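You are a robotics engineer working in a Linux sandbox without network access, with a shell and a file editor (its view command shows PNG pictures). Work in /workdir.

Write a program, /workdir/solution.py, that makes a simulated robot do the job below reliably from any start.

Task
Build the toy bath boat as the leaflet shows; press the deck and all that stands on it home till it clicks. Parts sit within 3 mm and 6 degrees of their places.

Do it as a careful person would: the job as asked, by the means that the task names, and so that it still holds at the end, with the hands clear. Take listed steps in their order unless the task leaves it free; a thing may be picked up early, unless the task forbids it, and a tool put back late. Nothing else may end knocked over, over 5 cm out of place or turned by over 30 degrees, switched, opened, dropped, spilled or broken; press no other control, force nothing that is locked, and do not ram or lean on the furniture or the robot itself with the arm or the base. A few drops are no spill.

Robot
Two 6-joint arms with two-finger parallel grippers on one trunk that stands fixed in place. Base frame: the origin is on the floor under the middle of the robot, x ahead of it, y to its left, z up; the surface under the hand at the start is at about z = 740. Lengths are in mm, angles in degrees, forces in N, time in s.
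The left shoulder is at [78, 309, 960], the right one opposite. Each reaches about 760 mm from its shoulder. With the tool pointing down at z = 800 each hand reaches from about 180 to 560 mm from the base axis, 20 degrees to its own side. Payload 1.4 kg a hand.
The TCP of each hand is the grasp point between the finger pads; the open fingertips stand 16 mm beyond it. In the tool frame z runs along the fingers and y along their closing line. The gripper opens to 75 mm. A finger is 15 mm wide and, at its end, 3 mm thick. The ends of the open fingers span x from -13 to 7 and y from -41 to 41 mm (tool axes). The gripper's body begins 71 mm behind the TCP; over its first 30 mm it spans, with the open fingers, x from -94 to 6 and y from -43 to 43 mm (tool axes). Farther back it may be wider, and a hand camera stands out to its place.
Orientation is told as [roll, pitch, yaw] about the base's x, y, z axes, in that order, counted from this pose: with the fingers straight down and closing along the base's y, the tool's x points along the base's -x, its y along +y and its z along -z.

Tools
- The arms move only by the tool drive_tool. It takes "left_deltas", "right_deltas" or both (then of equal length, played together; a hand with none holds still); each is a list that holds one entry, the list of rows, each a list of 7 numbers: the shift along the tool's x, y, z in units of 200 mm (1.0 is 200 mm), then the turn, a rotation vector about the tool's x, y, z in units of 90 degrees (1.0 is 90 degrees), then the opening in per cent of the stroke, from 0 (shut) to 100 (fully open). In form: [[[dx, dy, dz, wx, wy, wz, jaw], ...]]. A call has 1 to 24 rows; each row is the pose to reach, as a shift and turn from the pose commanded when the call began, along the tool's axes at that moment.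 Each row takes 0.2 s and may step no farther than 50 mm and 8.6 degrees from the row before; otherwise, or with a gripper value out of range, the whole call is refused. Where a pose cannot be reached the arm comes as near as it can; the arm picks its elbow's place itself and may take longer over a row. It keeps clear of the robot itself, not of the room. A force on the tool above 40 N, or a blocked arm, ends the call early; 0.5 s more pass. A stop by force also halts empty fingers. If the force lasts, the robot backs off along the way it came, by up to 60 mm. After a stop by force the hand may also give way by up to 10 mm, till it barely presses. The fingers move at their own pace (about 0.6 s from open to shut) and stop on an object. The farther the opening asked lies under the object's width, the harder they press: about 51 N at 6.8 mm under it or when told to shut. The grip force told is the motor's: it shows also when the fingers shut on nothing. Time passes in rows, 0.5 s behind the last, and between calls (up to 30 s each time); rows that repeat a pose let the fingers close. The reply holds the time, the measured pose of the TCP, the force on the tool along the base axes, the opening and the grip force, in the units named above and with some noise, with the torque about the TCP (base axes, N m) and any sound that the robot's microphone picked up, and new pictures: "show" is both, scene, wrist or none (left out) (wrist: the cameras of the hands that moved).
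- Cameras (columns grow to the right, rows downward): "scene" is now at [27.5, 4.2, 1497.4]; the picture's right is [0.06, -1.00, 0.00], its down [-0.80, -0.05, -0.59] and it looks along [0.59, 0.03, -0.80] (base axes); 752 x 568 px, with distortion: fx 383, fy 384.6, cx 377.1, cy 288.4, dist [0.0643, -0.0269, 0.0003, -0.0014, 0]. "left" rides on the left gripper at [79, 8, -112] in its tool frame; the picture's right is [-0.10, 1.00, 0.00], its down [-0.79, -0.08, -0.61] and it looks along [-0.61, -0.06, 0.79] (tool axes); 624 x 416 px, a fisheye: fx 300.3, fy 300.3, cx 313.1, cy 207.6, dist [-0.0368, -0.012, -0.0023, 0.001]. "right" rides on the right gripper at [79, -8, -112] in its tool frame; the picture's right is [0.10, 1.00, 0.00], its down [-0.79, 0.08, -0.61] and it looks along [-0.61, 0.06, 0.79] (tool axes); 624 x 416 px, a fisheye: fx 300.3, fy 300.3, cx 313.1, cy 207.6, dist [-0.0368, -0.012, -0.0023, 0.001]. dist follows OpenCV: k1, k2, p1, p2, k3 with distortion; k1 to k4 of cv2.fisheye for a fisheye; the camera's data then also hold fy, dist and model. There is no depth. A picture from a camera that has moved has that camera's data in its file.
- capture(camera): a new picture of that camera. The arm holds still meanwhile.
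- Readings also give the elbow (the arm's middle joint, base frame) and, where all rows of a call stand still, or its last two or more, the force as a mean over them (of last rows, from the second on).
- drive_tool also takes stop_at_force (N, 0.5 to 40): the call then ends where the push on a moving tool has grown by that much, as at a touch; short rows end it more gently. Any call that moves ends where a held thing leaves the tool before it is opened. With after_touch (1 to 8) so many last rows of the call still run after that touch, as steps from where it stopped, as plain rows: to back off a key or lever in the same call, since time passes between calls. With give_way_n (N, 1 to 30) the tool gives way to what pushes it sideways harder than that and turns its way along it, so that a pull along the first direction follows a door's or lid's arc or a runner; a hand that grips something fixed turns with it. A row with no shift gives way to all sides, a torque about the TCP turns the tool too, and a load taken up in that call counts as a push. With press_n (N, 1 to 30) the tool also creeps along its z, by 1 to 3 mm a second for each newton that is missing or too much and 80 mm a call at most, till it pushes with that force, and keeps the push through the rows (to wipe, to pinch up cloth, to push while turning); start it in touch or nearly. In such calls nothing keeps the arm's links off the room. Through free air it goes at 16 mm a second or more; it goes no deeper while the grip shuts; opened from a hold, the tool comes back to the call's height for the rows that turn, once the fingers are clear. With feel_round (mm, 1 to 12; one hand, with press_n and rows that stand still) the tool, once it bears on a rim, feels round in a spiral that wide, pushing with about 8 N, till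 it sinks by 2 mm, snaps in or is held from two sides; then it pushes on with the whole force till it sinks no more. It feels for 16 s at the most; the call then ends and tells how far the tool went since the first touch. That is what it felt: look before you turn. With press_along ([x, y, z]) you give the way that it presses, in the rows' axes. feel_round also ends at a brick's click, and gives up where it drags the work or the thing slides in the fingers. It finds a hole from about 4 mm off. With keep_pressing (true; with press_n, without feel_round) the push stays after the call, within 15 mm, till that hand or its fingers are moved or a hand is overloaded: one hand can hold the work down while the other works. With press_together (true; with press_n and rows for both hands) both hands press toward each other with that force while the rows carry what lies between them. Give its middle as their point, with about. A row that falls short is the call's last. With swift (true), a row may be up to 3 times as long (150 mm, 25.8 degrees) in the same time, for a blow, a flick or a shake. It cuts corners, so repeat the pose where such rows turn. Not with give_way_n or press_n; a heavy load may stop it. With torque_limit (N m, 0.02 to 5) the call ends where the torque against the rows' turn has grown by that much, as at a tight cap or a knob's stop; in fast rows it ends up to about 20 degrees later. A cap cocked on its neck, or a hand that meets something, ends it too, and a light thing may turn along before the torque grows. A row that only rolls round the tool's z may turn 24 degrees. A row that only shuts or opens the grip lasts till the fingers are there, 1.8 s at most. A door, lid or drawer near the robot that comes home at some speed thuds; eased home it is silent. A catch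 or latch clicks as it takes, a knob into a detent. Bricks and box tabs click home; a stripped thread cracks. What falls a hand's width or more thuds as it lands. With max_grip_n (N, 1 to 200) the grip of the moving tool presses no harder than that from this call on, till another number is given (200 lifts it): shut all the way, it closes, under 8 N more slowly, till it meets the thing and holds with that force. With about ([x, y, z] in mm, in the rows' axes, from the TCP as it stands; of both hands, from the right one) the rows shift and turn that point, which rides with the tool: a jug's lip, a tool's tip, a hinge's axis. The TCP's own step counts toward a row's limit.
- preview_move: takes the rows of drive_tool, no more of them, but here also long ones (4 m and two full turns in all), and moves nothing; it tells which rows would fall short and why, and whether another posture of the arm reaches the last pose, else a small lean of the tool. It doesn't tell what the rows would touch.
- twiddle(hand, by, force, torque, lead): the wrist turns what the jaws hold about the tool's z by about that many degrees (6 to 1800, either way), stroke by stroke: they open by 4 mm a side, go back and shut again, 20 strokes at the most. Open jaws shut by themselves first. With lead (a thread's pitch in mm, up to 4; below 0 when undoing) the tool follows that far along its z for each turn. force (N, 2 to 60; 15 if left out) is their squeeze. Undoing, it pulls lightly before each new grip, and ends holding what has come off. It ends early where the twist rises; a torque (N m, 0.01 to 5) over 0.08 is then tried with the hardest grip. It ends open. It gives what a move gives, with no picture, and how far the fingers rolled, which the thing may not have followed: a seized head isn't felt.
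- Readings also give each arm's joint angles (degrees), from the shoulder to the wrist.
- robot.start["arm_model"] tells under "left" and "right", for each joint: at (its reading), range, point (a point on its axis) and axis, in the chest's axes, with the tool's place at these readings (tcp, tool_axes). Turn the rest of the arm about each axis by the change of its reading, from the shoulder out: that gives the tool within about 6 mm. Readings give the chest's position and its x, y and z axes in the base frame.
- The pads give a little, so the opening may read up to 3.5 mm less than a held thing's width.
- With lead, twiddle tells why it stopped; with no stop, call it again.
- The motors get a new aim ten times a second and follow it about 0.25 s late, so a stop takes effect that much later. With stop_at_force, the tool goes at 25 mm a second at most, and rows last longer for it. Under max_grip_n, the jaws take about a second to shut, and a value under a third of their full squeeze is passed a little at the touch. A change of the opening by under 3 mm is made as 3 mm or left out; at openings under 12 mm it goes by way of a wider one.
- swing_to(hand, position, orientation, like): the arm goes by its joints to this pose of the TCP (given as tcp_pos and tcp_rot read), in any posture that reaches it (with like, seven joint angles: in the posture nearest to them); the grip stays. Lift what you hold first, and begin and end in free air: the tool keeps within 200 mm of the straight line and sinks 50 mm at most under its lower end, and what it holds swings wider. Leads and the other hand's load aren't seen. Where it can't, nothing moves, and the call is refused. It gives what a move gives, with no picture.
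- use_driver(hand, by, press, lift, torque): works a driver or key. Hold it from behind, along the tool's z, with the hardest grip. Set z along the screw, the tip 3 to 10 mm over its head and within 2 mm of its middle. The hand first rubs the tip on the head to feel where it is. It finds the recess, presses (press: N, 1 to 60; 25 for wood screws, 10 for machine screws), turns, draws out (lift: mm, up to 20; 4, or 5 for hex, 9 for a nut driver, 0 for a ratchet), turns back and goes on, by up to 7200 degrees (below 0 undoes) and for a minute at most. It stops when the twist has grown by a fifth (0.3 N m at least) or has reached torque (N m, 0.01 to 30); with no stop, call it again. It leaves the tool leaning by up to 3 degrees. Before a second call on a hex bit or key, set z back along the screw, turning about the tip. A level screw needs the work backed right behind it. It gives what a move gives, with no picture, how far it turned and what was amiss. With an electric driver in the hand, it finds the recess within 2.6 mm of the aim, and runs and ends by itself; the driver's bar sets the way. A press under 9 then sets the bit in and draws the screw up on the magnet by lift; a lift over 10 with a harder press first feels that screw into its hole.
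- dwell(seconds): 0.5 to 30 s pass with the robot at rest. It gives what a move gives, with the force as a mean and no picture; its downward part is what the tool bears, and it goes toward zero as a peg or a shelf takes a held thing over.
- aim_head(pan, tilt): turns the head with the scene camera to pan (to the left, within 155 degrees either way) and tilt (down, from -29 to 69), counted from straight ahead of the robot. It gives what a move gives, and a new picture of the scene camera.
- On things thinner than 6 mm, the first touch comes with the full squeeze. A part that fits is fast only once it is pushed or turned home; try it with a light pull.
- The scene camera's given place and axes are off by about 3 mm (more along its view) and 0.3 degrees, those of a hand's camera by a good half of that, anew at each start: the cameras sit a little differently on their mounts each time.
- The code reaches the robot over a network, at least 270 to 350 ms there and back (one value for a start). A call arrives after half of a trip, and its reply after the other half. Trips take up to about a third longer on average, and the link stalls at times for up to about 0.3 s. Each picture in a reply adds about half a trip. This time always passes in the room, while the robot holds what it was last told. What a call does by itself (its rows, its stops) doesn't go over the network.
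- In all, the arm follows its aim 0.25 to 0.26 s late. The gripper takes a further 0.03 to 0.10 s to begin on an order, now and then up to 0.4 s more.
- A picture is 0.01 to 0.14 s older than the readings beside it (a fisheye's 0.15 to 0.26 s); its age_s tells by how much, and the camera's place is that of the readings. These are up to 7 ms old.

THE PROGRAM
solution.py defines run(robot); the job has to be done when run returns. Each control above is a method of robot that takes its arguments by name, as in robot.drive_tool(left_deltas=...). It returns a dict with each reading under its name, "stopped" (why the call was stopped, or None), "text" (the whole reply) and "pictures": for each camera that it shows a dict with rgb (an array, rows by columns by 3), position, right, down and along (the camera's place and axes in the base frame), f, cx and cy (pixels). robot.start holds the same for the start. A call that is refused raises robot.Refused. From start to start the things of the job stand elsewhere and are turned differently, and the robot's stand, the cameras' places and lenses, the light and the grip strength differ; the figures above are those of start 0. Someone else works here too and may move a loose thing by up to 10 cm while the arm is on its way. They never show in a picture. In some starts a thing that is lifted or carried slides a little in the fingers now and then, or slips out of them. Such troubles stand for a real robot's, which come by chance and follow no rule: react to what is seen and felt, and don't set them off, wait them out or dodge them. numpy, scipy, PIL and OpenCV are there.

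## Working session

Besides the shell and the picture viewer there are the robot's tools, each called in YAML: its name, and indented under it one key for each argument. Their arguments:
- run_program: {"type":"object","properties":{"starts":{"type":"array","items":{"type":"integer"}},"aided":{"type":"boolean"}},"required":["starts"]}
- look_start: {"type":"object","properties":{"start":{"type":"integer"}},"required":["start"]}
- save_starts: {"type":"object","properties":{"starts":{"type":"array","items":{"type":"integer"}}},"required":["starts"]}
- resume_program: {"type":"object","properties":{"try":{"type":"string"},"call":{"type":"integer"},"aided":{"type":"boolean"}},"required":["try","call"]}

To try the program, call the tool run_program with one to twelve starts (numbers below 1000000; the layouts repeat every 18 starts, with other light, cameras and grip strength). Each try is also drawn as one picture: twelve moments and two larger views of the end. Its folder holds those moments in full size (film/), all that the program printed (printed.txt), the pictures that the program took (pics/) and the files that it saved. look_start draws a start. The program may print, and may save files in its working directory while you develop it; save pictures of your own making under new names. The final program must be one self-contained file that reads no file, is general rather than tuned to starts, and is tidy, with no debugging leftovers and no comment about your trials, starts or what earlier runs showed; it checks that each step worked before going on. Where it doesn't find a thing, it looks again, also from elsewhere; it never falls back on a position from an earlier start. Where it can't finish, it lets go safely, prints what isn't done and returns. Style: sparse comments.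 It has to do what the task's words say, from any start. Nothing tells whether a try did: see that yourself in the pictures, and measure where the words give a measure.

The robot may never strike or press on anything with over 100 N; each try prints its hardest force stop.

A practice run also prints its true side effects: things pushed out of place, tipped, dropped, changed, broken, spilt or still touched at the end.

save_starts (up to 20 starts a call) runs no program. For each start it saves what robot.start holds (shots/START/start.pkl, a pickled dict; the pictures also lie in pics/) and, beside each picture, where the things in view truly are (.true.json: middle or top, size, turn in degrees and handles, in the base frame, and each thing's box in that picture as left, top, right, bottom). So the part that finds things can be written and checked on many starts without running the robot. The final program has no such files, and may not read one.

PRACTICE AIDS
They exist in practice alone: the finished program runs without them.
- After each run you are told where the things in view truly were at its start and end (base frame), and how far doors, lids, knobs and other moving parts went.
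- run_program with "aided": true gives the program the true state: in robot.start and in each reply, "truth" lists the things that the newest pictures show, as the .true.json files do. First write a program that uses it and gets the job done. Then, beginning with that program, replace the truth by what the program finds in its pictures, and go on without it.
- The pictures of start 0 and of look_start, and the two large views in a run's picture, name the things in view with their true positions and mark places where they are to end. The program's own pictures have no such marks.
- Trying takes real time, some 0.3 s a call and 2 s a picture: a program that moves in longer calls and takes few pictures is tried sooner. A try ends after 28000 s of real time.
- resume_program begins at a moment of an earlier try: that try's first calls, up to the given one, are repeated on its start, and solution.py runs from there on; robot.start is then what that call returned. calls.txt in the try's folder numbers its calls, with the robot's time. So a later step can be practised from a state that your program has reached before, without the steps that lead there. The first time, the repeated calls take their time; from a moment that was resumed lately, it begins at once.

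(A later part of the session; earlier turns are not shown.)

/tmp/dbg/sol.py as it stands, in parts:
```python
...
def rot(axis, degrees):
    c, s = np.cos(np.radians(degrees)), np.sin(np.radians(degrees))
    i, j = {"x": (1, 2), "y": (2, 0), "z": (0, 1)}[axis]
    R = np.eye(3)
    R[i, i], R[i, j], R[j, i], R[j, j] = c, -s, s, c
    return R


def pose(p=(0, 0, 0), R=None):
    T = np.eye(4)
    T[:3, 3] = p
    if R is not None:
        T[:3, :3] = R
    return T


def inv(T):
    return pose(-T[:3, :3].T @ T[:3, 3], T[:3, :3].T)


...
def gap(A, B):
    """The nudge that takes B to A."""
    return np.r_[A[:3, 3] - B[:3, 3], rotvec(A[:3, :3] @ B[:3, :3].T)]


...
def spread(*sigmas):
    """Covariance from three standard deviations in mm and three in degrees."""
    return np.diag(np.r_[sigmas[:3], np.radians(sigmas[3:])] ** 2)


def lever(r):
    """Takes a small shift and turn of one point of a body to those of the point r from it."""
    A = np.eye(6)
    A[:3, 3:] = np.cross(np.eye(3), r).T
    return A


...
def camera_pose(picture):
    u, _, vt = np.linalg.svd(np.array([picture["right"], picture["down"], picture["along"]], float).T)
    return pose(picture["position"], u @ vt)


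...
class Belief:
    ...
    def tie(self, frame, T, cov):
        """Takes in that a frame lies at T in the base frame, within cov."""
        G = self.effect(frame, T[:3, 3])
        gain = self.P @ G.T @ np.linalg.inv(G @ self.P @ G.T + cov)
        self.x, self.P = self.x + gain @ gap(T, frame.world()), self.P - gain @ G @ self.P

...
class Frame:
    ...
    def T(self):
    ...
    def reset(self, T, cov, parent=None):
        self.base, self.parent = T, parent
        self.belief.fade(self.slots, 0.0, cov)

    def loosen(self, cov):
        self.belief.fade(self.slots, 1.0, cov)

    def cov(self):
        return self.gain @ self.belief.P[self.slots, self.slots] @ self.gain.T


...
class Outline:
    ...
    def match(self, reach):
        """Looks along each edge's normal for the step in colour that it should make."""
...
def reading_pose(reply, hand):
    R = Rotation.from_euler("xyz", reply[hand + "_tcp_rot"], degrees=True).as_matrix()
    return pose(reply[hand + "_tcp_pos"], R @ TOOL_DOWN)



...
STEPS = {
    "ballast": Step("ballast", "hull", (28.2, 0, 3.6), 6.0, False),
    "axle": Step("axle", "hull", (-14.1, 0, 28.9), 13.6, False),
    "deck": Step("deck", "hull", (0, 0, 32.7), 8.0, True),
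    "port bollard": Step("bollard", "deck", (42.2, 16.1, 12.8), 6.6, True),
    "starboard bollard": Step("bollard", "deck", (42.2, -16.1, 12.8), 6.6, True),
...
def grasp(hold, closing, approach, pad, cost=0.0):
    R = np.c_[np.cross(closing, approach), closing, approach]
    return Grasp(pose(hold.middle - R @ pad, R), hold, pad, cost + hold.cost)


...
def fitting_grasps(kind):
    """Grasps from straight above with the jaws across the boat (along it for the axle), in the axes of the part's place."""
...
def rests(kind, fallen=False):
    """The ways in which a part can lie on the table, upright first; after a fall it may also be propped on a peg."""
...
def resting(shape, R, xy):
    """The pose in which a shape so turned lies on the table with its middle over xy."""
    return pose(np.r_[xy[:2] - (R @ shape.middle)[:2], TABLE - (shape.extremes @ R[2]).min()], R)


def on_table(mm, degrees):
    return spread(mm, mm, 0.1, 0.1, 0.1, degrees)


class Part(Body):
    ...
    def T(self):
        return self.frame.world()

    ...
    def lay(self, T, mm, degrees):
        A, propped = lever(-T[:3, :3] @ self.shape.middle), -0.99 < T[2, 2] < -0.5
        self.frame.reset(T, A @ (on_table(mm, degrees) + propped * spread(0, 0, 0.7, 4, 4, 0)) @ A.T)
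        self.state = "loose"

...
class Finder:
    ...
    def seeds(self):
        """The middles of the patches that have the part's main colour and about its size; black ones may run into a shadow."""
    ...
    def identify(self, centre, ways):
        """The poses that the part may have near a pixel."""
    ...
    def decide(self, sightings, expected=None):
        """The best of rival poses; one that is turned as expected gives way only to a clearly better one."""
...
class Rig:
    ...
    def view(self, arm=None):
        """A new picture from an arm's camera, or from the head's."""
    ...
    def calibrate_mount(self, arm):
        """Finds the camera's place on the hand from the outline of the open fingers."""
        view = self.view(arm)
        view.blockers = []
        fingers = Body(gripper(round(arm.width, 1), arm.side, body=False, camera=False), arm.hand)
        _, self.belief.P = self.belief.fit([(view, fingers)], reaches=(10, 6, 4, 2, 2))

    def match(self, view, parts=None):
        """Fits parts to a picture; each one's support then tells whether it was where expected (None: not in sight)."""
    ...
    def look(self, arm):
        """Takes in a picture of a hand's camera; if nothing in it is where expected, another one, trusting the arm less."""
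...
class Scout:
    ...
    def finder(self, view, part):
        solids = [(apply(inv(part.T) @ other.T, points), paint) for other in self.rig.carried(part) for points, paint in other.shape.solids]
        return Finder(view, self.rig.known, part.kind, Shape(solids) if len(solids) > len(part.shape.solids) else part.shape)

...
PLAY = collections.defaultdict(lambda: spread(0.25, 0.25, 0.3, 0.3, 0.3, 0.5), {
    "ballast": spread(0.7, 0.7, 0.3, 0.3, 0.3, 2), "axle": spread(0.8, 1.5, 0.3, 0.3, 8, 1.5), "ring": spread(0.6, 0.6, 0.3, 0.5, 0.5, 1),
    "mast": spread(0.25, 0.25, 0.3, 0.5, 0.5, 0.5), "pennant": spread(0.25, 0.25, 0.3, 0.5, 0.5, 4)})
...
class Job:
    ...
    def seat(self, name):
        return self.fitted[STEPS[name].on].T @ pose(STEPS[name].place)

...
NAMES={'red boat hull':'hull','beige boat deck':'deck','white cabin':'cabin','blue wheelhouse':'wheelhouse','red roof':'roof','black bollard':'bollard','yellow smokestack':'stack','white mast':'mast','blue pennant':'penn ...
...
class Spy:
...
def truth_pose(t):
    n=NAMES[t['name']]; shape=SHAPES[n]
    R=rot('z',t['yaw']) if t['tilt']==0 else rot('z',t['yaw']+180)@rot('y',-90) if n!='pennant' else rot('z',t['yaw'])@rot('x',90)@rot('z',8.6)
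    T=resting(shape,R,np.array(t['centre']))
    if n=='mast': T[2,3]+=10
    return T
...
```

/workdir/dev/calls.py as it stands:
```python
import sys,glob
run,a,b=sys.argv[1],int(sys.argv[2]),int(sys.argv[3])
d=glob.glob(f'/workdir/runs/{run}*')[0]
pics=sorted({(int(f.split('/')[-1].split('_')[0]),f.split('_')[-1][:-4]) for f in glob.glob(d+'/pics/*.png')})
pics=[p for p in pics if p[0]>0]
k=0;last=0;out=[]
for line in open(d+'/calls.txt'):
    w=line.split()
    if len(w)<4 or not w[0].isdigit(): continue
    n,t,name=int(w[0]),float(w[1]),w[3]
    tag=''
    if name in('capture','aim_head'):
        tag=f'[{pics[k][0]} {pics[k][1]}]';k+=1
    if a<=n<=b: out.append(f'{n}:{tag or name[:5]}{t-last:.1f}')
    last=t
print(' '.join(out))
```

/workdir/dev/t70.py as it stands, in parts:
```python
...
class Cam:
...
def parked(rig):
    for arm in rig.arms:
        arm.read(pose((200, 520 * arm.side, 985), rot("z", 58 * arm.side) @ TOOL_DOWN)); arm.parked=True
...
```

View /tmp/a.png

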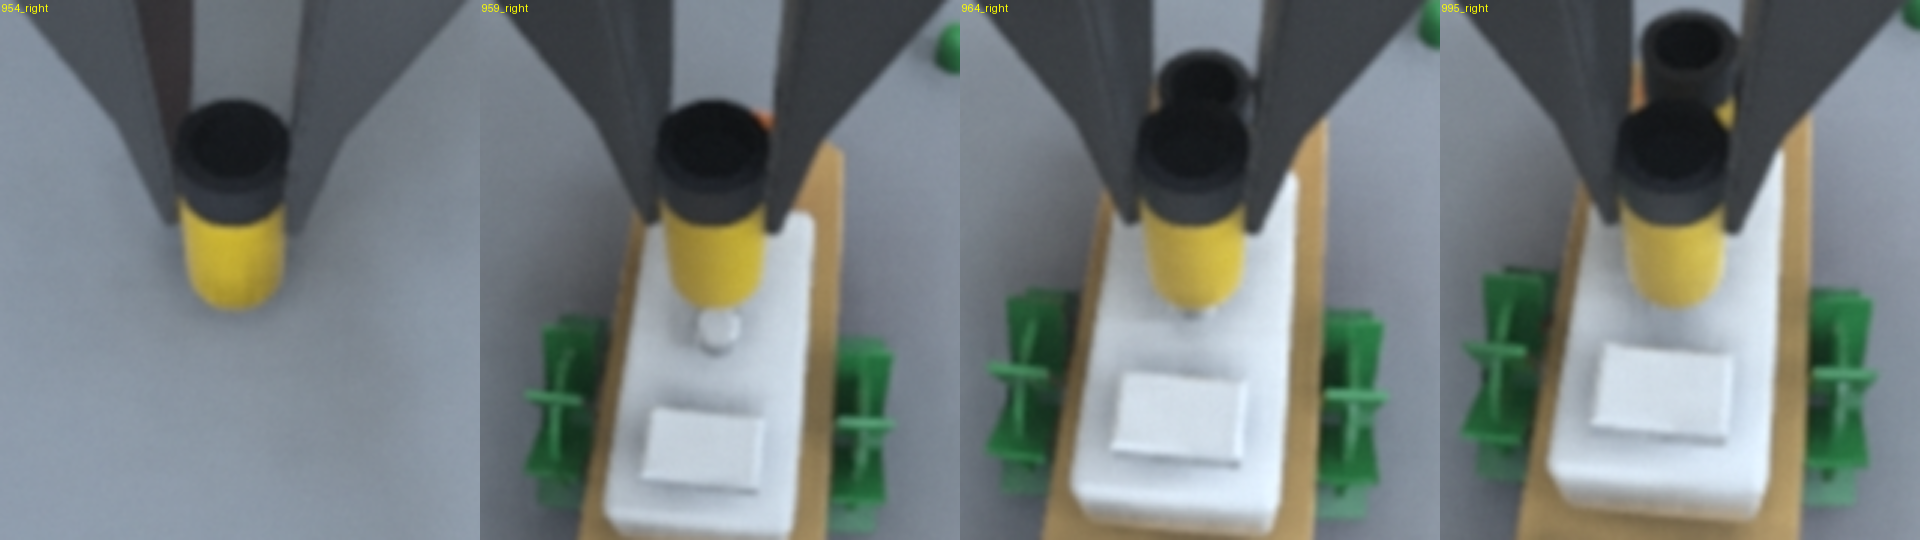

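```bash
cd /workdir; cat src/d_arm.py; cat runs/061_start520/pics/964_right.json; cat dev/mk.sh
```

```text
# ---------------------------------------------------------------- the arms

OPEN, FIRM, GENTLE = 75.0, 200.0, 12.0
JOINT_LOW = np.array([-148.0, -88, 24, -88, 2, -118])
JOINT_HIGH = np.array([173.0, 118, 175, 88, 178, 118])
JOINT_ZERO = np.array([0.0, 0, 90, 0, 90, 0])
LINKS = np.array([[20, 0, 0], [0, 0, 264], [245, 0, 60], [74, 0, 0], [35, 0, 0], [131.3, 0, -44]])
LINK_RADIUS, WRIST_MOTOR = 42.0, 72.0
FLANGE = np.array([[0.0, 0, 1], [0, 1, 0], [-1, 0, 0]])
STIFFNESS = np.radians([80.0, 80, 80, 10, 10, 10]) * 1000
LINK_KG = np.array([1.5, 1.0, 0.4, 0.4, 0.7])
ERROR_SIGMAS = np.r_[0.5, 1.0, 0.6, 3.5, 1.0, 3.5, 0.01, 0.05, 0.1, 0.4, 0.4, 0.2, [0.2] * 6, [4.0] * 3, 0.3, 1.0, [0.7] * 2]
# The readings make up for most of the shift that comes with a tilt of the wrist; mm for each degree.
MADE_UP = np.outer([3.9, 0, -0.6, 0, 0, 0], np.eye(6)[3])
ERROR_REST = spread(0.4, 0.4, 0.4, 0.1, 0.1, 0.12)
PLATFORM_FRONT, PLATFORM_TOP = 154.0, 893.0
HAND_CORNERS = np.r_[box(78, 96, -23, 23, -138, -112), box(-97, 6, -44, 44, -86, -60), box(-77, -10, -33, 33, -212, -210)[:4], [(0, 0, FINGERTIP)]]


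def platform_gap(T):
    """How far the hand, at one or many poses, keeps from the platform that the arms stand on."""
    X = T[..., :3, :3] @ HAND_CORNERS.T + T[..., :3, 3:]
    return np.maximum(X[..., 0, :] - PLATFORM_FRONT, X[..., 2, :] - PLATFORM_TOP).min(-1)


class Arm:
    """Kinematics of one arm, and a linear model of how its true pose differs from the one it reads."""

    def __init__(self, name, belief):
        self.name, self.side, self.belief = name, 1 if name == "left" else -1, belief
        self.foot = np.array([60.0, 300.0 * self.side, 960.0])
        self.signs = np.array([-self.side, 1, 1, 1, self.side, -self.side])
        self.rest = belief.grow(ERROR_REST)
        slots = slice(self.rest.start, belief.grow(np.diag(ERROR_SIGMAS ** 2)).stop)
        self.hand = Frame(np.eye(4), None, belief, slots)
        self.mount = Frame(np.eye(4), self.hand, belief, belief.grow(spread(1.5, 1.0, 1.6, 0.15, 0.15, 0.15)))
        self.q = self.angles = self.reading = self.aim = self.width = self.force = self.load = None
        self.jaw, self.squeeze, self.parked, self.adrift = OPEN, FIRM, False, False

    def skeleton(self, q):
        """Axes and places of the joints, and the tool's pose."""
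        R, p, axes, places = np.eye(3), self.foot, [], []
        for axis, sign, degrees, link in zip("zyyyzx", self.signs, q - JOINT_ZERO, LINKS):
            axes.append(sign * R[:, "xyz".index(axis)])
            places.append(p)
            R = R @ rot(axis, sign * degrees)
            p = p + R @ link
        return np.array(axes), np.array(places), pose(p, R @ FLANGE)

    def forward(self, q):
        return self.skeleton(q)[2]

    def joints(self, T, least_elbow=14.0):
        """Joint angles for one or many tool poses; the elbow comes out at its least where the pose is too far."""
        R = T[..., :3, :3]
        wrist = T[..., :3, 3] - 44 * R[..., 0] - 166.3 * R[..., 2] - self.foot
        pan = np.arctan2(wrist[..., 1], wrist[..., 0])
        c, s = np.cos(pan)[..., None], np.sin(pan)[..., None]
        out, side = c * R[..., 0, :] + s * R[..., 1, :], c * R[..., 1, :] - s * R[..., 0, :]
        pitch = np.arctan2(-R[..., 2, 2], out[..., 2])
        r = np.hypot(wrist[..., 0], wrist[..., 1]) - 20 - 74 * np.cos(pitch)
        z = wrist[..., 2] + 74 * np.sin(pitch)
        upper, lower = 264.0, np.hypot(245, 60)
        bend = np.arccos(np.clip((r * r + z * z - upper ** 2 - lower ** 2) / (2 * upper * lower), -1, 1))
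        bend = np.maximum(bend, np.radians(least_elbow) - np.arctan2(60, 245))
        shoulder = np.arctan2(r, z) - np.arctan2(lower * np.sin(bend), upper + lower * np.cos(bend))
        elbow = bend + np.arctan2(60, 245) - np.pi / 2
        q = np.stack([pan, shoulder, elbow, pitch - shoulder - elbow, np.arcsin(np.clip(side[..., 2], -1, 1)),
                      np.arctan2(side[..., 0], side[..., 1])], -1)
        return wrap(np.degrees(q)) * self.signs + JOINT_ZERO

    def nearest(self, T):
        """Joint angles within the limits that come near a pose."""
        return np.clip(self.joints(T, JOINT_LOW[2] + 1), JOINT_LOW + 1, JOINT_HIGH - 1)

    def strain(self, T, margin=1.0):
        """What poses cost for lying near the joints' limits or close to the robot; infinite beyond them."""
        q = self.joints(T)
        room = np.minimum(q - JOINT_LOW, JOINT_HIGH - q)
        cost = (np.maximum(1 - room / [30, 20, 55, 20, 30, 25], 0) ** 2 * 3).sum(-1)
        wrist = T[..., :3, 3] - 44 * T[..., :3, 0] - 166 * T[..., :3, 2]
        cramped = (np.linalg.norm((wrist - self.foot)[..., :2], axis=-1) < 150) | (wrist[..., 0] < 130) | (platform_gap(T) < 22)
        motor = wrist[..., 2] + WRIST_MOTOR * np.sin(np.radians(q[..., 1:4].sum(-1)))
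        return np.where((room.min(-1) > margin) & ~cramped & (motor > TABLE + LINK_RADIUS + 5), cost, np.inf)

    def pushing(self, T, force):
        """The pose to command so that the tool, held up at T, pushes with this force."""
        q = self.joints(T)
        return self.forward(q + np.degrees(self.jacobian(q)[:3].T @ force) / STIFFNESS)

    def shape(self, width=None, camera=True):
        return gripper(round(2 * (self.width if width is None else width)) / 2, self.side, camera=camera)

    def forearm(self, T):
        """Points along the middle of the links between elbow and hand, and of the motor that stands out from the wrist."""
        axes, places, _ = self.skeleton(self.nearest(T))
        links = [np.linspace(a, b, n) for a, b, n in zip(places[2:], places[3:], (10, 4, 3))]
        return np.concatenate(links + [np.linspace(places[4], places[4] + WRIST_MOTOR * self.side * axes[4], 4)])

    def jacobian(self, q):
        axes, places, T = self.skeleton(q)
        return np.radians(np.r_[np.cross(axes, T[:3, 3] - places).T, axes.T])

    def error_terms(self, q):
        axes, places, T = self.skeleton(q)
        J = self.jacobian(q)
        centres = np.array([places[1:3].mean(0), places[2:4].mean(0), places[4], places[5], apply(T, [-34, 0, -80])])
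        sag = np.array([axes[j] @ np.cross(LINK_KG[max(j - 1, 0):] @ (centres[max(j - 1, 0):] - places[j]), -UP) for j in range(6)]) / 102
        lean = np.radians(np.r_[np.cross(np.eye(3), T[:3, 3] - self.foot).T, np.eye(3)])[:, :2]
        lengths = np.r_[unit(np.diff(places[1:4], axis=0)).T, np.zeros((3, 2))]
        return np.c_[np.eye(6), J + MADE_UP, J * sag, J * np.radians(q - [0, 30, 100, 40, 90, 0]), np.eye(6)[:, :3], lean, lengths]

    def offsets(self, q):
        """How far the joints truly lie off these readings; this grows fast as the arm stretches."""
        return np.linalg.solve(self.jacobian(q), self.error_terms(q) @ self.belief.x[self.hand.slots])

    def read(self, T):
        q = self.nearest(T)
        if self.q is not None:
            keep = np.exp(-np.abs(q - self.q).max() / 60 - 0.002)
            self.belief.fade(self.rest, keep, (1 - keep ** 2) * ERROR_REST)
        self.q, self.reading, self.hand.gain = q, T, self.error_terms(q)
        true = T @ inv(self.forward(q)) @ self.forward(q + self.offsets(q))
        self.hand.base = nudge(true, -self.hand.gain @ self.belief.x[self.hand.slots])

    def solve(self, T):
        """The readings with which the tool truly is at T or as near as it safely gets, and the miss in mm."""
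        reading = T
        for _ in range(10):
            q = self.nearest(reading)
            while abs((offsets := self.offsets(q))[2]) > 21 and q[2] < 70:
                q += [0, -1, 2, -1, 0, 0]
            miss = gap(T, self.forward(q + offsets))
            reading = nudge(self.forward(q), miss)
            if np.linalg.norm(miss[:3]) < 0.1:
                break
        return q, np.linalg.norm(miss[:3]) + 100 * np.linalg.norm(miss[3:])

    def as_read(self, T):
        return self.forward(self.solve(T)[0])

    def reaches(self, *poses):
        return all(miss < 1 and np.isfinite(self.strain(self.forward(q), 0)) for q, miss in map(self.solve, poses))


def reading_pose(reply, hand):
    R = Rotation.from_euler("xyz", reply[hand + "_tcp_rot"], degrees=True).as_matrix()
    return pose(reply[hand + "_tcp_pos"], R @ TOOL_DOWN)

{"position": [253.7, -1.8, 975.0], "right": [-0.0772, 0.9968, 0.0224], "down": [0.7235, 0.0406, 0.6892], "along": [0.6861, 0.0694, -0.7242], "f": 300.3, "cx": 313.1, "cy": 207.6, "fy": 300.3, "dist": [-0.0368, -0.012, -0.0023, 0.001], "model": "fisheye", "age_s": 0.189}cd /workdir; cat src/[a-z]_*.py > /tmp/dbg/sol.py; printf '\n\n' >> /tmp/dbg/sol.py; cat dev/spy.py >> /tmp/dbg/sol.py
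```

```bash
cd /workdir; cat src/c_vision.py; grep -n -A8 '"stack"' src/b_shapes.py | head -60
```

```text
# ---------------------------------------------------------------- fitting shapes to pictures

def _contrasts():
    """For each pair of paints, the mix of channels that steps by one between them and minds shading least."""
    colours = np.array(list(COLOURS.values()))
    table = np.zeros((len(colours), len(colours), 3))
    for i, a in enumerate(colours):
        for j, b in enumerate(colours):
            d = a - b if np.abs(a - b).max() > 0.05 else 0.3 * a
            w = np.linalg.solve(0.004 * np.eye(3) + 0.06 * (np.outer(a, a) + np.outer(b, b)), d)
            table[i, j] = w / (w @ d)
    return table


CONTRASTS = _contrasts()
NEUTRAL = np.array([np.ptp(c) < 0.1 for c in COLOURS.values()])
STEEL, WHITE, BLACK, WOOD, FINGER = (PAINTS.index(p) for p in ("steel", "white", "black", "wood", "finger"))
SEEN = 0.33


class Belief:
    """One Gaussian over all that is uncertain: the errors of arms and cameras and the poses of the parts."""

    def __init__(self):
        self.x, self.P = np.zeros(0), np.zeros((0, 0))

    def grow(self, cov):
        n, k = len(self.x), len(cov)
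        self.x, self.P = np.pad(self.x, (0, k)), np.pad(self.P, (0, k))
        self.P[n:, n:] = cov
        return slice(n, n + k)

    def fade(self, slots, keep, cov):
        self.x[slots] *= keep
        self.P[slots] *= keep
        self.P[:, slots] *= keep
        self.P[slots, slots] += cov

    def links(self, frames):
        G = np.zeros((6 * len(frames), len(self.x)))
        for k, frame in enumerate(frames):
            G[6 * k:6 * k + 6, frame.slots] = frame.gain
        return G

    def effect(self, frame, point):
        """How the belief shifts and turns, in the base's axes, a point that rides with a frame."""
        G = np.zeros((6, len(self.x)))
        for link in frame.chain():
            if link.belief:
                R = link.parent.world()[:3, :3] if link.parent else np.eye(3)
                G[:, link.slots] += lever(point - link.world()[:3, 3]) @ np.kron(np.eye(2), R) @ link.gain
        return G

    def tie(self, frame, T, cov):
        """Takes in that a frame lies at T in the base frame, within cov."""
        G = self.effect(frame, T[:3, 3])
        gain = self.P @ G.T @ np.linalg.inv(G @ self.P @ G.T + cov)
        self.x, self.P = self.x + gain @ gap(T, frame.world()), self.P - gain @ G @ self.P

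    def doubt(self, view, body):
        """By how many pixels a body may lie off its expected place in a view (one standard deviation)."""
        middle, eye = apply(body.frame.world(), body.shape.middle), view.frame.world()
        G = view.lens.slope(apply(inv(eye), middle)) @ eye[:3, :3].T @ (self.effect(body.frame, middle) - self.effect(view.frame, middle))[:3]
        return np.sqrt(np.linalg.eigvalsh(G @ self.P @ G.T)[-1])

    def adjust(self, outlines, scale, prior, rounds=2):
        """Moves the mean from the prior one so that the matched edges fit; returns the covariance that goes with it."""
        frames = list({id(f): f for o in outlines for f in o.body.frame.chain() + o.view.frame.chain() if f.belief}.values())
        if not frames:
            return self.P
        G = self.links(frames)
        PG = self.P @ G.T
        for _ in range(rounds):
            H, g = equations(outlines, frames, scale)
            gain = PG @ np.linalg.inv(np.eye(len(g)) + H @ G @ PG)
            self.x = prior + gain @ (H @ G @ (self.x - prior) - g)
        P = self.P - gain @ H @ PG.T
        return (P + P.T) / 2

    def fit(self, pairs, others=(), reaches=(6, 3, 2), prior=None):
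        """Fits the edges of (view, body) pairs from coarse to fine."""
        prior = self.x.copy() if prior is None else prior
        bodies = list({id(b): b for b in [body for _, body in pairs] + list(others)}.values())
        for reach in reaches:
            outlines = [Outline(view, body, bodies) for view, body in pairs]
            for scale in (0.7, 0.4):
                P = self.adjust([outline.match(reach) for outline in outlines], scale * reach, prior)
        return outlines, P

    def slide(self, shifts, prior):
        """Moves the mean so that each (outline, shift) shifts that far in its picture."""
        for outline, shift in shifts:
            outline.found = outline.view.project(outline.place()) + shift
            outline.weight = np.full(len(outline.points), min(3.0, 60.0 / len(outline.points)))
        widest = max(np.linalg.norm(shift) for _, shift in shifts)
        for scale in (2 + widest, 2 + widest / 3, 3):
            self.adjust([outline for outline, _ in shifts], scale, prior)


class Frame:
    """A pose in its parent's axes: a base pose, nudged by its share of the belief."""

    def __init__(self, base, parent=None, belief=None, slots=None):
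        self.base, self.parent, self.belief, self.slots, self.gain = base, parent, belief, slots, np.eye(6)
        self._known = None

    @property
    def T(self):
        if not self.belief:
            return self.base
        d = self.gain @ self.belief.x[self.slots]
        key = d.tobytes() + self.base.tobytes()
        if not self._known or self._known[0] != key:
            self._known = key, nudge(self.base, d)
        return self._known[1]

    def world(self):
        return self.T if self.parent is None else self.parent.world() @ self.T

    def chain(self):
        return [self] + (self.parent.chain() if self.parent else [])

    def reset(self, T, cov, parent=None):
        self.base, self.parent = T, parent
        self.belief.fade(self.slots, 0.0, cov)

    def loosen(self, cov):
        self.belief.fade(self.slots, 1.0, cov)

    def cov(self):
        return self.gain @ self.belief.P[self.slots, self.slots] @ self.gain.T


class Body:
    def __init__(self, shape, frame):
        self.shape, self.frame = shape, frame


class View:
    def __init__(self, picture, frame, blockers=()):
        self.lens, self.frame, self.blockers = Lens(picture), frame, list(blockers)
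        rgb = picture["rgb"].astype(np.float32)
        self.size = np.array(rgb.shape[1::-1])
        self.image = cv2.GaussianBlur(rgb / self._table_colour(rgb), (0, 0), 0.6)
        self._slopes = {}

    def _table_colour(self, rgb):
        uv = np.stack(np.meshgrid(np.arange(4, self.size[0], 8), np.arange(4, self.size[1], 8)), -1).reshape(-1, 2)
        X = self.on_level(uv, TABLE)
        good = (np.abs(X[:, 0] - 480) < 280) & (np.abs(X[:, 1]) < 520) & self.shows(uv)
        good &= np.isinf(self.cast(self.blockers, uv)[0])
        pixels = rgb[uv[:, 1], uv[:, 0]][good if good.sum() > 60 else slice(None)]
        grey = pixels[np.ptp(pixels, axis=1) < 0.22 * pixels.max(1)]
        return np.median(grey if len(grey) > 30 else pixels, axis=0) + np.float32(1e-3)

    def project(self, X):
        return self.lens.project(apply(inv(self.frame.world()), X))

    def shows(self, uv, margin=3):
        inside = (uv > margin).all(-1) & (uv < self.size - 1 - margin).all(-1)
        return inside & (np.linalg.norm(uv - self.lens.c, axis=-1) < 300 - margin if self.lens.fisheye else True)

    def on_level(self, uv, z):
        T = self.frame.world()
        rays = self.lens.rays(uv) @ T[:3, :3].T
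        return T[:3, 3] + rays * ((z - T[2, 3]) / np.minimum(rays[..., 2], -1e-3))[..., None]

    def cast(self, bodies, uv):
        rays, eye = self.lens.rays(uv), self.frame.world()
        depth, paint, normal = np.full(len(uv), np.inf), np.zeros(len(uv), int), np.tile(UP, (len(uv), 1))
        for body in bodies:
            world = body.frame.world()
            T = inv(world) @ eye
            d, p, n = body.shape.cast(T[:3, 3], rays @ T[:3, :3].T)
            nearer = d < depth
            depth[nearer], paint[nearer], normal[nearer] = d[nearer], p[nearer], n[nearer] @ world[:3, :3].T
        return depth, paint, normal

    def slopes(self, blur):
        if blur not in self._slopes:
            image = cv2.GaussianBlur(self.image, (0, 0), blur)
            gain = 2.5 * np.hypot(blur, 1.0) / 8
            self._slopes[blur] = np.concatenate([cv2.Sobel(image, -1, 1, 0), cv2.Sobel(image, -1, 0, 1)], -1) * gain
        return self._slopes[blur]


class Outline:
    """The edges of a body that a view should show, and where the picture has them."""

    def __init__(self, view, body, others=(), spacing=3.0):
        self.view, self.body = view, body
        shape, lens = body.shape, view.lens
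        T = inv(view.frame.world()) @ body.frame.world()
        sight = unit(shape.points - inv(T)[:3, 3])
        facing = (shape.faces * sight[:, None]).sum(2) < 0
        index = np.flatnonzero((facing[:, 0] != facing[:, 1]) | (facing.all(1) & shape.sharp))
        X = apply(T, shape.points[index])
        uv = lens.project(X)
        tangent = lens.project(X + 0.1 * shape.tangents[index] @ T[:3, :3].T) - uv
        normal = unit(tangent) @ [[0, 1], [-1, 0]]
        outward = lens.project(X + 0.1 * shape.faces[index].sum(1) @ T[:3, :3].T) - uv
        normal *= np.where((normal * outward).sum(1) < 0, -1, 1)[:, None]
        bodies = [body] + [b for b in view.blockers + list(others) if b is not body]
        keep = np.flatnonzero(view.shows(uv, 5) & (X[:, 2] > 0) & (np.linalg.norm(tangent, axis=1) > 0.02 * lens.f[0] / np.linalg.norm(X, axis=1)))
        far = np.linalg.norm(X[keep], axis=1)
        keep = keep[view.cast(bodies, uv[keep])[0] > far - 0.4]
        cells = np.c_[np.floor(uv[keep] / spacing), np.round(normal[keep] * 1.2)]
        keep = keep[np.unique(cells, axis=0, return_index=True)[1]]
        index, X, uv, normal = index[keep], X[keep], uv[keep], normal[keep]
        steps = np.array([-2.2, -0.5, 0.5, 2.2]) if lens.fisheye else np.array([-0.9, -0.3, 0.3, 0.9])
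        depth, paint, faces = view.cast(bodies, (uv[:, None] + normal[:, None] * steps[:, None]).reshape(-1, 2))
        depth, paint, faces = depth.reshape(-1, 4), paint.reshape(-1, 4), faces.reshape(-1, 4, 3)
        inner, outer = paint[:, 1], paint[:, 2]
        same = inner == outer
        rise = faces[:, 1, 2] - faces[:, 2, 2]
        good = (paint[:, 0] == inner) & (paint[:, 3] == outer) & (~same | (np.abs(rise) > 0.6))
        good &= (outer != FINGER) | (inner == FINGER) | (depth[:, 2] > np.linalg.norm(X, axis=1))
        good &= ~(np.isin(inner, (BLACK, FINGER)) & np.isin(outer, (BLACK, FINGER)))
        # The sides of steel mirror what is round them.
        good &= (inner != STEEL) | (faces[:, 1, 2] > 0.6) | NEUTRAL[outer]
        mix = CONTRASTS[inner, outer] * np.where(same, np.sign(rise), 1)[:, None]
        # White may be darker than the table on its sides, and anywhere under the hand.
        shaded = (faces[:, 1, 2] < 0.6) | (np.linalg.norm(X, axis=1) < 165)
        either = ((inner == STEEL) | (inner == WHITE) & shaded & (outer == 0)) & NEUTRAL[outer]
        trust = np.where(same | either, 0.4, 1.0)
        self.index, self.normal, self.mix = index[good], normal[good], mix[good]
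        self.either, self.trust, self.inner, self.outer = either[good], trust[good], inner[good], outer[good]
        self.points = shape.points[self.index]
        self.found, self.weight = uv[good], np.zeros(good.sum())

    def place(self):
        return apply(self.body.frame.world(), self.points)

    def errors(self):
        return ((self.view.project(self.place()) - self.found) * self.normal).sum(1)

    def match(self, reach):
        """Looks along each edge's normal for the step in colour that it should make."""
        if not len(self.points):
            return self
        uv = self.view.project(self.place())
        t = np.arange(-reach - 1.5, reach + 1.6, 0.5)
        side = self.normal @ [[0, 1], [-1, 0]]
        profile = 0
        for s in (-1.0, 0.0, 1.0):
            at = ((uv + s * side)[:, None] + self.normal[:, None] * t[:, None]).astype(np.float32)
            profile = profile + cv2.remap(self.view.image, at, None, cv2.INTER_LINEAR, borderMode=cv2.BORDER_REPLICATE)
        signal = (profile * self.mix[:, None]).sum(2) / 3
        step, t = signal[:, :-4] - signal[:, 4:], t[2:-2]
        step = np.where(self.either[:, None], np.abs(step), step)
        peaks = (step[:, 1:-1] >= step[:, :-2]) & (step[:, 1:-1] > step[:, 2:])
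        merit = np.where(peaks, np.minimum(step[:, 1:-1], 0.7) * np.exp(-0.7 * (t[1:-1] / reach) ** 2), -1)
        best, rows = merit.argmax(1) + 1, np.arange(len(uv))
        a, b, c = step[rows, best - 1], step[rows, best], step[rows, best + 1]
        offset = t[best] + 0.25 * np.clip((a - c) / np.minimum(a - 2 * b + c, -1e-9), -1, 1)
        self.found = uv + self.normal * offset[:, None]
        self.weight = self.trust * np.clip((b - 0.06) / 0.22, 0, 1) * (merit.max(1) > 0)
        return self

    def support(self, tolerance=1.0):
        """The share of the expected edges that the picture has."""
        if len(self.points) < 4:
            return 0.0
        return (self.weight * (np.abs(self.errors()) < tolerance)).sum() / self.trust.sum()

    def search(self, reach, blur=1.5):
        """The best shift of the whole outline in the picture, and how well it then fits."""
        if len(self.points) < 4:
            return np.zeros(2), 0.0
        stride = 2 if blur >= 1.5 else 1
        reach = int(np.ceil(reach / stride)) * stride
        slopes = cv2.copyMakeBorder(self.view.slopes(blur), reach, reach, reach, reach, cv2.BORDER_CONSTANT)
        uv = np.clip(np.round(self.view.project(self.place())).astype(int), 0, self.view.size - 1)
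        mixes = -(self.normal[:, :, None] * self.mix[:, None]).reshape(-1, 6).astype(np.float32)
        total = 0
        for (u, v), mix, either, trust in zip(uv, mixes, self.either, self.trust):
            step = slopes[v:v + 2 * reach + 1:stride, u:u + 2 * reach + 1:stride] @ mix
            total = total + trust * np.clip(np.abs(step) if either else step, -0.3, 0.6)
        v, u = np.unravel_index(total.argmax(), total.shape)
        return np.array([u, v]) * stride - reach, total.max() / self.trust.sum() / 0.6


def equations(outlines, frames, scale):
    """Normal equations of the edge errors for nudges of the frames."""
    H, g = np.zeros((6 * len(frames),) * 2), np.zeros(6 * len(frames))
    for outline in outlines:
        if not len(outline.points):
            continue
        X, eye = outline.place(), outline.view.frame.world()
        local = apply(inv(eye), X)
        error = ((outline.view.lens.project(local) - outline.found) * outline.normal).sum(1)
        pull = (outline.view.lens.slope(local) * outline.normal[:, :, None]).sum(1) @ eye[:3, :3].T
        carriers, viewers = outline.body.frame.chain(), outline.view.frame.chain()
        columns, J = [], []
        for k, frame in enumerate(frames):
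            sign = (frame in carriers) - (frame in viewers)
            if sign:
                R = frame.parent.world()[:3, :3] if frame.parent else np.eye(3)
                J.append(sign * np.c_[pull @ R, np.cross(X - frame.world()[:3, 3], pull) @ R])
                columns += range(6 * k, 6 * k + 6)
        if columns:
            J = np.hstack(J)
            weight = outline.weight / (1 + (error / scale) ** 2) ** 2 / (max(0.7, scale) ** 2 + len(X) / 300)
            H[np.ix_(columns, columns)] += J.T @ (J * weight[:, None])
            g[columns] += J.T @ (weight * error)
    return H, g

189:    "stack": painted("yellow", lathe([(9, 0), (9, 29)])) + painted("black", lathe([(9, 29), (9, 40)])),
190-    "wheelhouse": painted("blue", soft_box(13, 18, 0, 25.5, 2.3, 1), plug(0, 7.5, 11.7, 24, 32, 1))
191-    + painted("glass", box(0, 13.1, -12.8, 12.8, 12.7, 21.3), box(-9, 9, -18.1, 18.1, 12.7, 21.3)),
192-    "roof": painted("red", soft_box(15, 22, 0, 10.4, 3.7, 1), peg(0, 0, 2.8, 9, 19, 0.8)),
193-    "beacon": painted("green", lathe([(7.5, 0)] + [(7.5 * np.cos(e), 10.5 + 7.5 * np.sin(e)) for e in np.radians(range(0, 81, 20))])),
194-    "mast": painted("white", lathe([(7, 0), (7, 16.9), (4.7, 19.9)]), lathe([(4.7, 5), (4.7, 80.2)]), peg(0, 0, 3.1, 79, 90, 0.8)),
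195-    "pennant": painted("blue", lathe([(6, 0), (6, 19), (4, 21)]), across(prism([(-5, 1.5), (-5, 19.5), (-34.3, 10.6)], -0.8, 0.8))),
196-    "board": painted("wood", box(-70, 70, -27.8, 27.8, 0, 9.8), *[peg(x, 0, 2.9, 9, 20, 0.8) for x in (-43, 43)]),
197-}.items()}
```

```bash
cd /workdir/dev; sh mk.sh; sed -n 1,60p t70.py; sed -n 1,40p fake.py; ls ../runs/061_start520/pics | head; python calls.py 061_start520 1 60
```

```text
# replay scene pictures of a run through Scout.overview
import sys,os,glob; os.chdir('/tmp/dbg'); sys.path.insert(0,'/workdir/dev')
from loc import *
solution.LOG=sys.stdout
class Cam:
    Refused=KeyError
    def __init__(s,run):
        s.dir=glob.glob('/workdir/runs/'+run)[0]; s.layout=int(s.dir.split('start')[1])%18; s.start=pickle.load(open(f'/workdir/shots/{s.layout}/start.pkl','rb'))
    def capture(s,camera): return {'pictures':{camera:load(f'{s.dir}/pics/{s.n:03d}_{camera}.png')}}
def parked(rig):
    for arm in rig.arms:
        arm.read(pose((200, 520 * arm.side, 985), rot("z", 58 * arm.side) @ TOOL_DOWN)); arm.parked=True
def show(rig):
    solution._print(' | '.join(f"{p.kind[:5]} {p.state[:4]} {p.middle.round()} {'' if p.upright else 'lying '}{p.support if p.support is None else round(p.support,2)}" for p in rig.parts))
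if __name__=='__main__':
    cam=Cam('049_start50005'); job=Job(Spy(cam)); rig=job.rig; parked(rig); job.planner.sides=SIDES[cam.layout]
    cam.n=68; job.scout.overview(); job.scout.overview(); show(rig)
    b=rig.parts[1]; b.lose()
    spy_wrap(Finder,'decide',lambda f,r,*a:solution._print('     decide',f.kind,round(r.score,2),None if r.T is None else apply(r.T,f.shape.middle).round()))
    for n in (127,138,139,140,141):
        cam.n=n; job.scout.overview(); show(rig)
        if b.state=='loose' and np.linalg.norm(b.middle[:2]-[463,287])>15: job.scout.mirages.append((b.kind,b.T[:3,3])); b.state='lost'
        else: break
import sys; sys.path.insert(0,'/tmp/dbg'); import pickle,json,time
import sol as solution
from sol import *
solution.LOG=open('/dev/null','w')
class R: pass
def world(s):
    seed,s=divmod(s,1000); job=world0(s); rig=job.rig; rng=np.random.default_rng(seed*1000+s)
    for p in rig.known:
        if seed: p.lay(shifted(p.T,np.array([9.,0,0])),1.5,2)
    for p in rig.known if seed>1 else ():
        if p.kind in('board','mast'): continue
        for _ in range(30):
            T=resting(p.shape,rot('z',rng.uniform(0,360))@p.T[:3,:3],p.middle+np.r_[rng.uniform(-40,8),rng.uniform(-40,40),0])
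            far=min(np.linalg.norm((apply(T,p.shape.middle)-a.foot)[:2]) for a in rig.arms)
            if far<740 and apply(T,p.shape.extremes)[:,0].min()>215 and all(clearance(p.shape,T,o.shape,o.T,16)>=16 for o in rig.known if o is not p): p.lay(T,1.5,2); break
    return job
def world0(s):
    r=R(); r.start=pickle.load(open(f'/workdir/shots/{s}/start.pkl','rb')); r.Refused=KeyError
    job=Job(Spy(r)); T={}
    for c in ('scene','left','right'):
        tr=json.load(open(f'/workdir/shots/{s}/pics/000_{c}.true.json'))['things']
        for t in tr: T[(t['name'],tuple(t['centre']))]=t
    for t in T.values():
        if t['name'] in NAMES: next(p for p in job.rig.parts if p.kind==NAMES[t['name']] and p.state=='lost').lay(truth_pose(t),1.5,2)
        if t['name']=='white mast': M=rot('z',t['yaw']); job.rig.board.lay(pose(np.r_[t['centre'][:2],740]+M@[40.5,0,0],M),1,1)
    job.planner.sides=SIDES[s%18]
    return job
SIDES={0:(640,630),1:(590,690),2:(695,432),3:(695,490),4:(690,590),5:(592,690),6:(592,690),7:(542,695),8:(690,587),9:(640,635),10:(487,695),11:(690,587),12:(695,392),13:(592,690),14:(695,440),15:(690,587),16:(642,627),17:(695,332)}
if __name__=='__main__':
  for s in map(int,sys.argv[1:]):
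    job=world(s); rig=job.rig; out=[]; lost=[p.kind for p in rig.parts if p.state=='lost']
    def pick(part,move):
        T=part.T@move.grasp.T; U=move.goal@move.grasp.T; job._t=f"{part.kind[:4]}:{move.arm.name[0]}{angle(T[:3,2],-UP):.0f}>{angle(U[:3,2],-UP):.0f}"+(f"p{list(PAD_POINTS).index(move.grasp.pad)}" if move.grasp.pad not in (DEEP,SHORT) else '')+(f"h{[h is move.grasp.hold for h in KINDS[part.kind].holds].index(True)}" if move.grasp.hold.cost>1 else '')+f'({move.cost:.1f})'; part.origin=part.middle
    def put(part,move,wary=True): y=apply(move.goal,part.shape.middle)[1]; out.append(job._t+(f'EDGE{min(job.planner.sides[0]-y,job.planner.sides[1]+y):.0f}' if min(job.planner.sides[0]-y,job.planner.sides[1]+y)<130 else '')); part.lay(resting(part.shape,part.shape.toppled(move.goal[:3,:3]),apply(move.goal,part.shape.middle)),1,1)
    def drag(part,pull): risky,_,arm,T,stroke=pull; out.append(f'DRAG{"!"*int(risky)}-{part.kind}:{arm.name[0]}{angle(T[:3,2],-UP):.0f}'); part.lay(shifted(part.T,stroke*.85),1,1)
    def fit(name,part,move): part.frame.reset(inv(job.fitted[STEPS[name].on].T)@move.goal,PLAY[0],job.fitted[STEPS[name].on].frame); part.state='fitted'; job.fitted[name]=part; out.append('+'+move.arm.name[0])
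    def inspect(part):
        if not list(itertools.islice(job.planner.lookouts(part.middle,part.shape.radius,[part,rig.board]),1)): out.append('NOLOOK-'+part.kind)
    def find(kind):
        r=[p for p in rig.known if p.kind==kind and p.state=='loose']
000_left.json
000_left.png
000_right.json
000_right.png
000_scene.json
000_scene.png
001_left.json
001_left.png
002_right.json
002_right.png
1:[1 left]0.2 2:[2 right]0.6 3:[3 scene]1.7 4:drive5.9 5:drive1.4 6:drive5.7 7:[9 scene]0.3 8:[10 left]16.9 9:drive5.3 10:[14 left]0.3 11:[15 right]1.1 12:drive5.2 13:drive4.9 14:[19 right]0.4 15:drive5.4 16:[23 scene]0.4 17:drive5.4 18:[26 left]0.3 19:drive5.8 20:[29 scene]0.4 21:drive6.5 22:drive1.2 23:[33 left]0.3 24:drive5.3 25:[36 left]0.5 26:drive1.7 27:drive1.0 28:[39 left]0.4 29:drive1.8 30:drive1.2 31:drive1.0 32:drive1.1 33:drive1.6 34:drive1.5 35:[48 left]0.4 36:drive2.2 37:drive3.4 38:[52 left]0.3 39:drive2.2 40:drive1.1 41:drive1.0 42:drive1.1 43:drive1.0 44:drive1.1 45:drive1.0 46:drive1.1 47:drive1.1 48:drive1.0 49:drive1.7 50:drive1.9 51:[67 left]0.4 52:drive6.1 53:drive2.1 54:[71 left]0.3 55:drive7.9 56:drive2.1 57:drive5.8 58:drive2.7 59:[78 right]0.3 60:drive1.7
```

```bash
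cd /workdir/dev; cat > t90.py <<'E'
# replay the fore stack's pictures of 061_start520
from t70 import *
P=solution._print
def setup(second):
    cam=Cam('061_start520'); job=Job(Spy(cam)); rig=job.rig; parked(rig); arm=rig.arms[1]
    cam.n=2; arm.width=74.9; arm.mount.base=inv(reading_pose(cam.start,'right'))@camera_pose(cam.start['pictures']['right']); rig.calibrate_mount(arm)
    P('mount',gap(arm.mount.T,arm.mount.base)*[1,1,1,57,57,57])
    free=lambda k:next(p for p in rig.parts if p.kind==k and p.state=='lost')
    rig.hull.lay(resting(rig.hull.shape,rot('z',177.3),np.array([329,-7.5])),2,1); job.fitted['hull']=rig.hull
    for name,step in STEPS.items():
        if name==('fore stack' if second else 'aft stack'): break
        p=free(step.kind); p.frame.reset(pose(step.place),PLAY[p.kind],job.fitted[step.on].frame); p.state='fitted'; job.fitted[name]=p
    for k,c,y,t in (('wheelhouse',(631,-240),-80,90),('roof',(608,-103),-98,0),('beacon',(500,-91),76,0),('pennant',(440,-296),56,90),('mast',(550,-190),-90,0)):
        free(k).lay(truth_pose(dict(name=[n for n in NAMES if NAMES[n]==k][0],centre=c,yaw=y,tilt=t)),1.5,2)
    rig.board.lay(pose((550,-230,740),rot('z',-90)),1.5,1)
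    return cam,job,rig,arm,free('stack')
def state(job,part,name,tag):
    rig=job.rig; arm=rig.arms[1]
    P(tag,'support',part.support and round(part.support,2),'hull',rig.hull.support and round(rig.hull.support,2),'in hand',gap(part.frame.T,inv(part.grasp.T))*[1,1,1,57,57,57],'sd',np.sqrt(np.diag(part.frame.cov()))*[1,1,1,57,57,57],'at',(inv(job.seat(name))@part.T)[:3,3],'tool',arm.hand.T[:3,3],'read',arm.reading[:3,3])
def grip(job,arm,part,n,cam):
    rig=job.rig; cam.n=n; arm.width=16.9; view=rig.view(arm); before=part.T
    g=fitting_grasps('stack')[0]; Z=inv(part.T)@arm.hand.T; a=np.degrees(np.arctan2(Z[1,1],Z[0,1])-np.arctan2(g.T[1,1],g.T[0,1])); before=before@pose(R=rot('z',a))
    P('  tool off plan',gap(arm.hand.T,before@g.T)*[1,1,1,57,57,57])
    inside=inv(g.T); A,play=lever(inside[:3,3]-g.pad),spread(2,0.3,2,0.7,2.5,0.7); play[3:,3:]+=np.outer(inside[:3,2],inside[:3,2])*np.radians(8)**2
    part.frame.reset(inside,A@play@A.T,arm.hand); part.state,part.grasp,arm.load='held',g,part
    rig.belief.tie(part.frame,before,spread(2.5,2.5,.3,.6,.6,3)); rig.match(view)
def play(second,near,looks,g,helds):
    cam,job,rig,arm,part=setup(second); name='fore stack' if second else 'aft stack'
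    for n,w in near:
        cam.n=n; arm.width=w; view=rig.look(arm)
    f=job.scout.finder(view,part); s=max((f.decide(f.identify(c,rests('stack')[:1])) for c in f.seeds()),key=lambda s:s.score); part.lay(s.T,4,3); rig.match(view,[part]); P('found',s.score,part.middle)
    for n,w in looks:
        cam.n=n; arm.width=w; part.frame.loosen(on_table(.7,1)); rig.look(arm); P(n,part.middle,part.support)
    grip(job,arm,part,g,cam); state(job,part,name,g)
    for n in helds:
        if n==995: cam.dir='/workdir/runs/062_start520'
        cam.n=n; rig.hull.frame.loosen(on_table(1,.7)); rig.look(arm); state(job,part,name,n)
    return cam,job,rig,arm,part
if __name__=='__main__':
    play(False,[(790+2,75),(823,75)],[(826,50),(829,30)],835,[839,842])
    play(True,[(875,75),(942,75)],[(944,50),(947,30)],954,[959,964,995])
E
python t90.py 2>&1 | cut -c1-260
```

```text
mount [ 1.3 -1.6  0.5 -0.2  0.1  0.1]
  look 2 hand hull=1.0 whee=0.0 
  look 3 hand hull=1.0 
  found 3 stack [ 343.2 -198.7  760. ] up [ 0. -0.  1.] support 0.86 
found 0.7552157943670613 [ 343.2 -198.7  760. ]
  look 4 hand hull=0.8 
826 [ 342.8 -198.7  760. ] 0.8577731486038211
  look 5 hand hull=0.8 axle=0.4 
829 [ 342.5 -198.7  760. ] 0.8859980508037478
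  tool off plan [-0.6  0.1  0.5 -0.3 -0.1 -0. ]
  look 6 hand hull=0.9 stac*=0.8  held [-0.2  0.   0.5 -0.   0.1 -0.1] sd[0.3 0.2 0.4 0.3 0.4 2.7]
835 support 0.8 hull 0.89 in hand [-0.2  0.   0.5 -0.   0.1 -0.1] sd [0.3 0.2 0.4 0.3 0.4 2.7] at [ 22.8 192.7 -73.9] tool [ 342.1 -198.8  780.9] read [ 345.  -186.8  781.6]
  look 7 hand stac*=0.8  held [-0.9 -0.1  2.6  0.2  1.8 -0.4] sd[0.5 0.2 0.9 0.4 0.6 2.6]
839 support 0.79 hull None in hand [-0.9 -0.1  2.6  0.2  1.8 -0.4] sd [0.5 0.2 0.9 0.4 0.6 2.6] at [-3.1 -0.5 30.6] tool [375.2  -7.1 888.4] read [372.9   6.6 888.9]
  look 8 hand ring=0.4 ring=0.0 stac*=0.9  held [-1.1 -0.   3.   0.2  2.  -0.7] sd[0.4 0.2 0.7 0.3 0.5 2.5]
842 support 0.88 hull None in hand [-1.1 -0.   3.   0.2  2.  -0.7] sd [0.4 0.2 0.7 0.3 0.5 2.5] at [ 0.3  0.8 11.7] tool [371.  -8. 870.] read [369.    6.1 871. ]
mount [ 1.3 -1.6  0.5 -0.2  0.1  0.1]
  look 2 hand hull=1.0 ring=0.5 
  look 3 hand hull=1.0 
  found 3 stack [ 343.6 -193.9  760. ] up [ 0. -0.  1.] support 0.84 
found 0.7888842701884713 [ 343.6 -193.9  760. ]
  look 4 hand hull=0.9 
944 [ 342.9 -194.   760. ] 0.9441954132657384
  look 5 hand hull=0.9 
947 [ 342.6 -194.2  760. ] 0.9340346221761718
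  tool off plan [-0.9  0.3  0.1 -0.5  0.1 -0. ]
  look 6 hand hull=0.9 stac*=0.8  held [-0.1 -0.1  0.   0.1 -0.3 -0.1] sd[0.3 0.2 0.4 0.3 0.4 2.7]
954 support 0.79 hull 0.94 in hand [-0.1 -0.1  0.   0.1 -0.3 -0.1] sd [0.3 0.2 0.4 0.3 0.4 2.7] at [ -0.6 188.3 -74.2] tool [ 341.8 -193.9  780.4] read [ 344.2 -182.4  780.9]
  look 7 hand hull=0.0 stac=0.0 stac*=0.8  held [-0.1 -0.   0.2  0.1 -0.1 -0.3] sd[0.3 0.2 0.4 0.3 0.3 2.6]
959 support 0.79 hull 0.0 in hand [-0.1 -0.   0.2  0.1 -0.1 -0.3] sd [0.3 0.2 0.4 0.3 0.3 2.6] at [-0.2 -0.4 32.3] tool [348.9  -6.4 887.7] read [346.2   7.  888.6]
  look 8 hand stac=0.3 stac*=0.9  held [ 0.1  0.   0.3  0.   1.2 -0.6] sd[0.7 0.2 1.5 0.3 0.6 2.5]
964 support 0.87 hull None in hand [ 0.1  0.   0.3  0.   1.2 -0.6] sd [0.7 0.2 1.5 0.3 0.6 2.5] at [ 1.   0.1 13.9] tool [346.3  -6.7 869.6] read [344.    7.4 870.8]
  look 9 hand axle=0.2 boll=0.3 boll=0.2 cabi=0.4 stac=0.0 stac*=0.5 whee=0.0 mast=0.1 penn=0.1 boar=0.0  held [-0.1  0.1  0.7  0.   1.4 -0.7] sd[0.7 0.2 1.4 0.3 0.6 2.5]
995 support 0.49 hull None in hand [-0.1  0.1  0.7  0.   1.4 -0.7] sd [0.7 0.2 1.4 0.3 0.6 2.5] at [ 2.3  0.3 -7. ] tool [341.2  -8.9 849.2] read [338.8   5.6 850. ]
```

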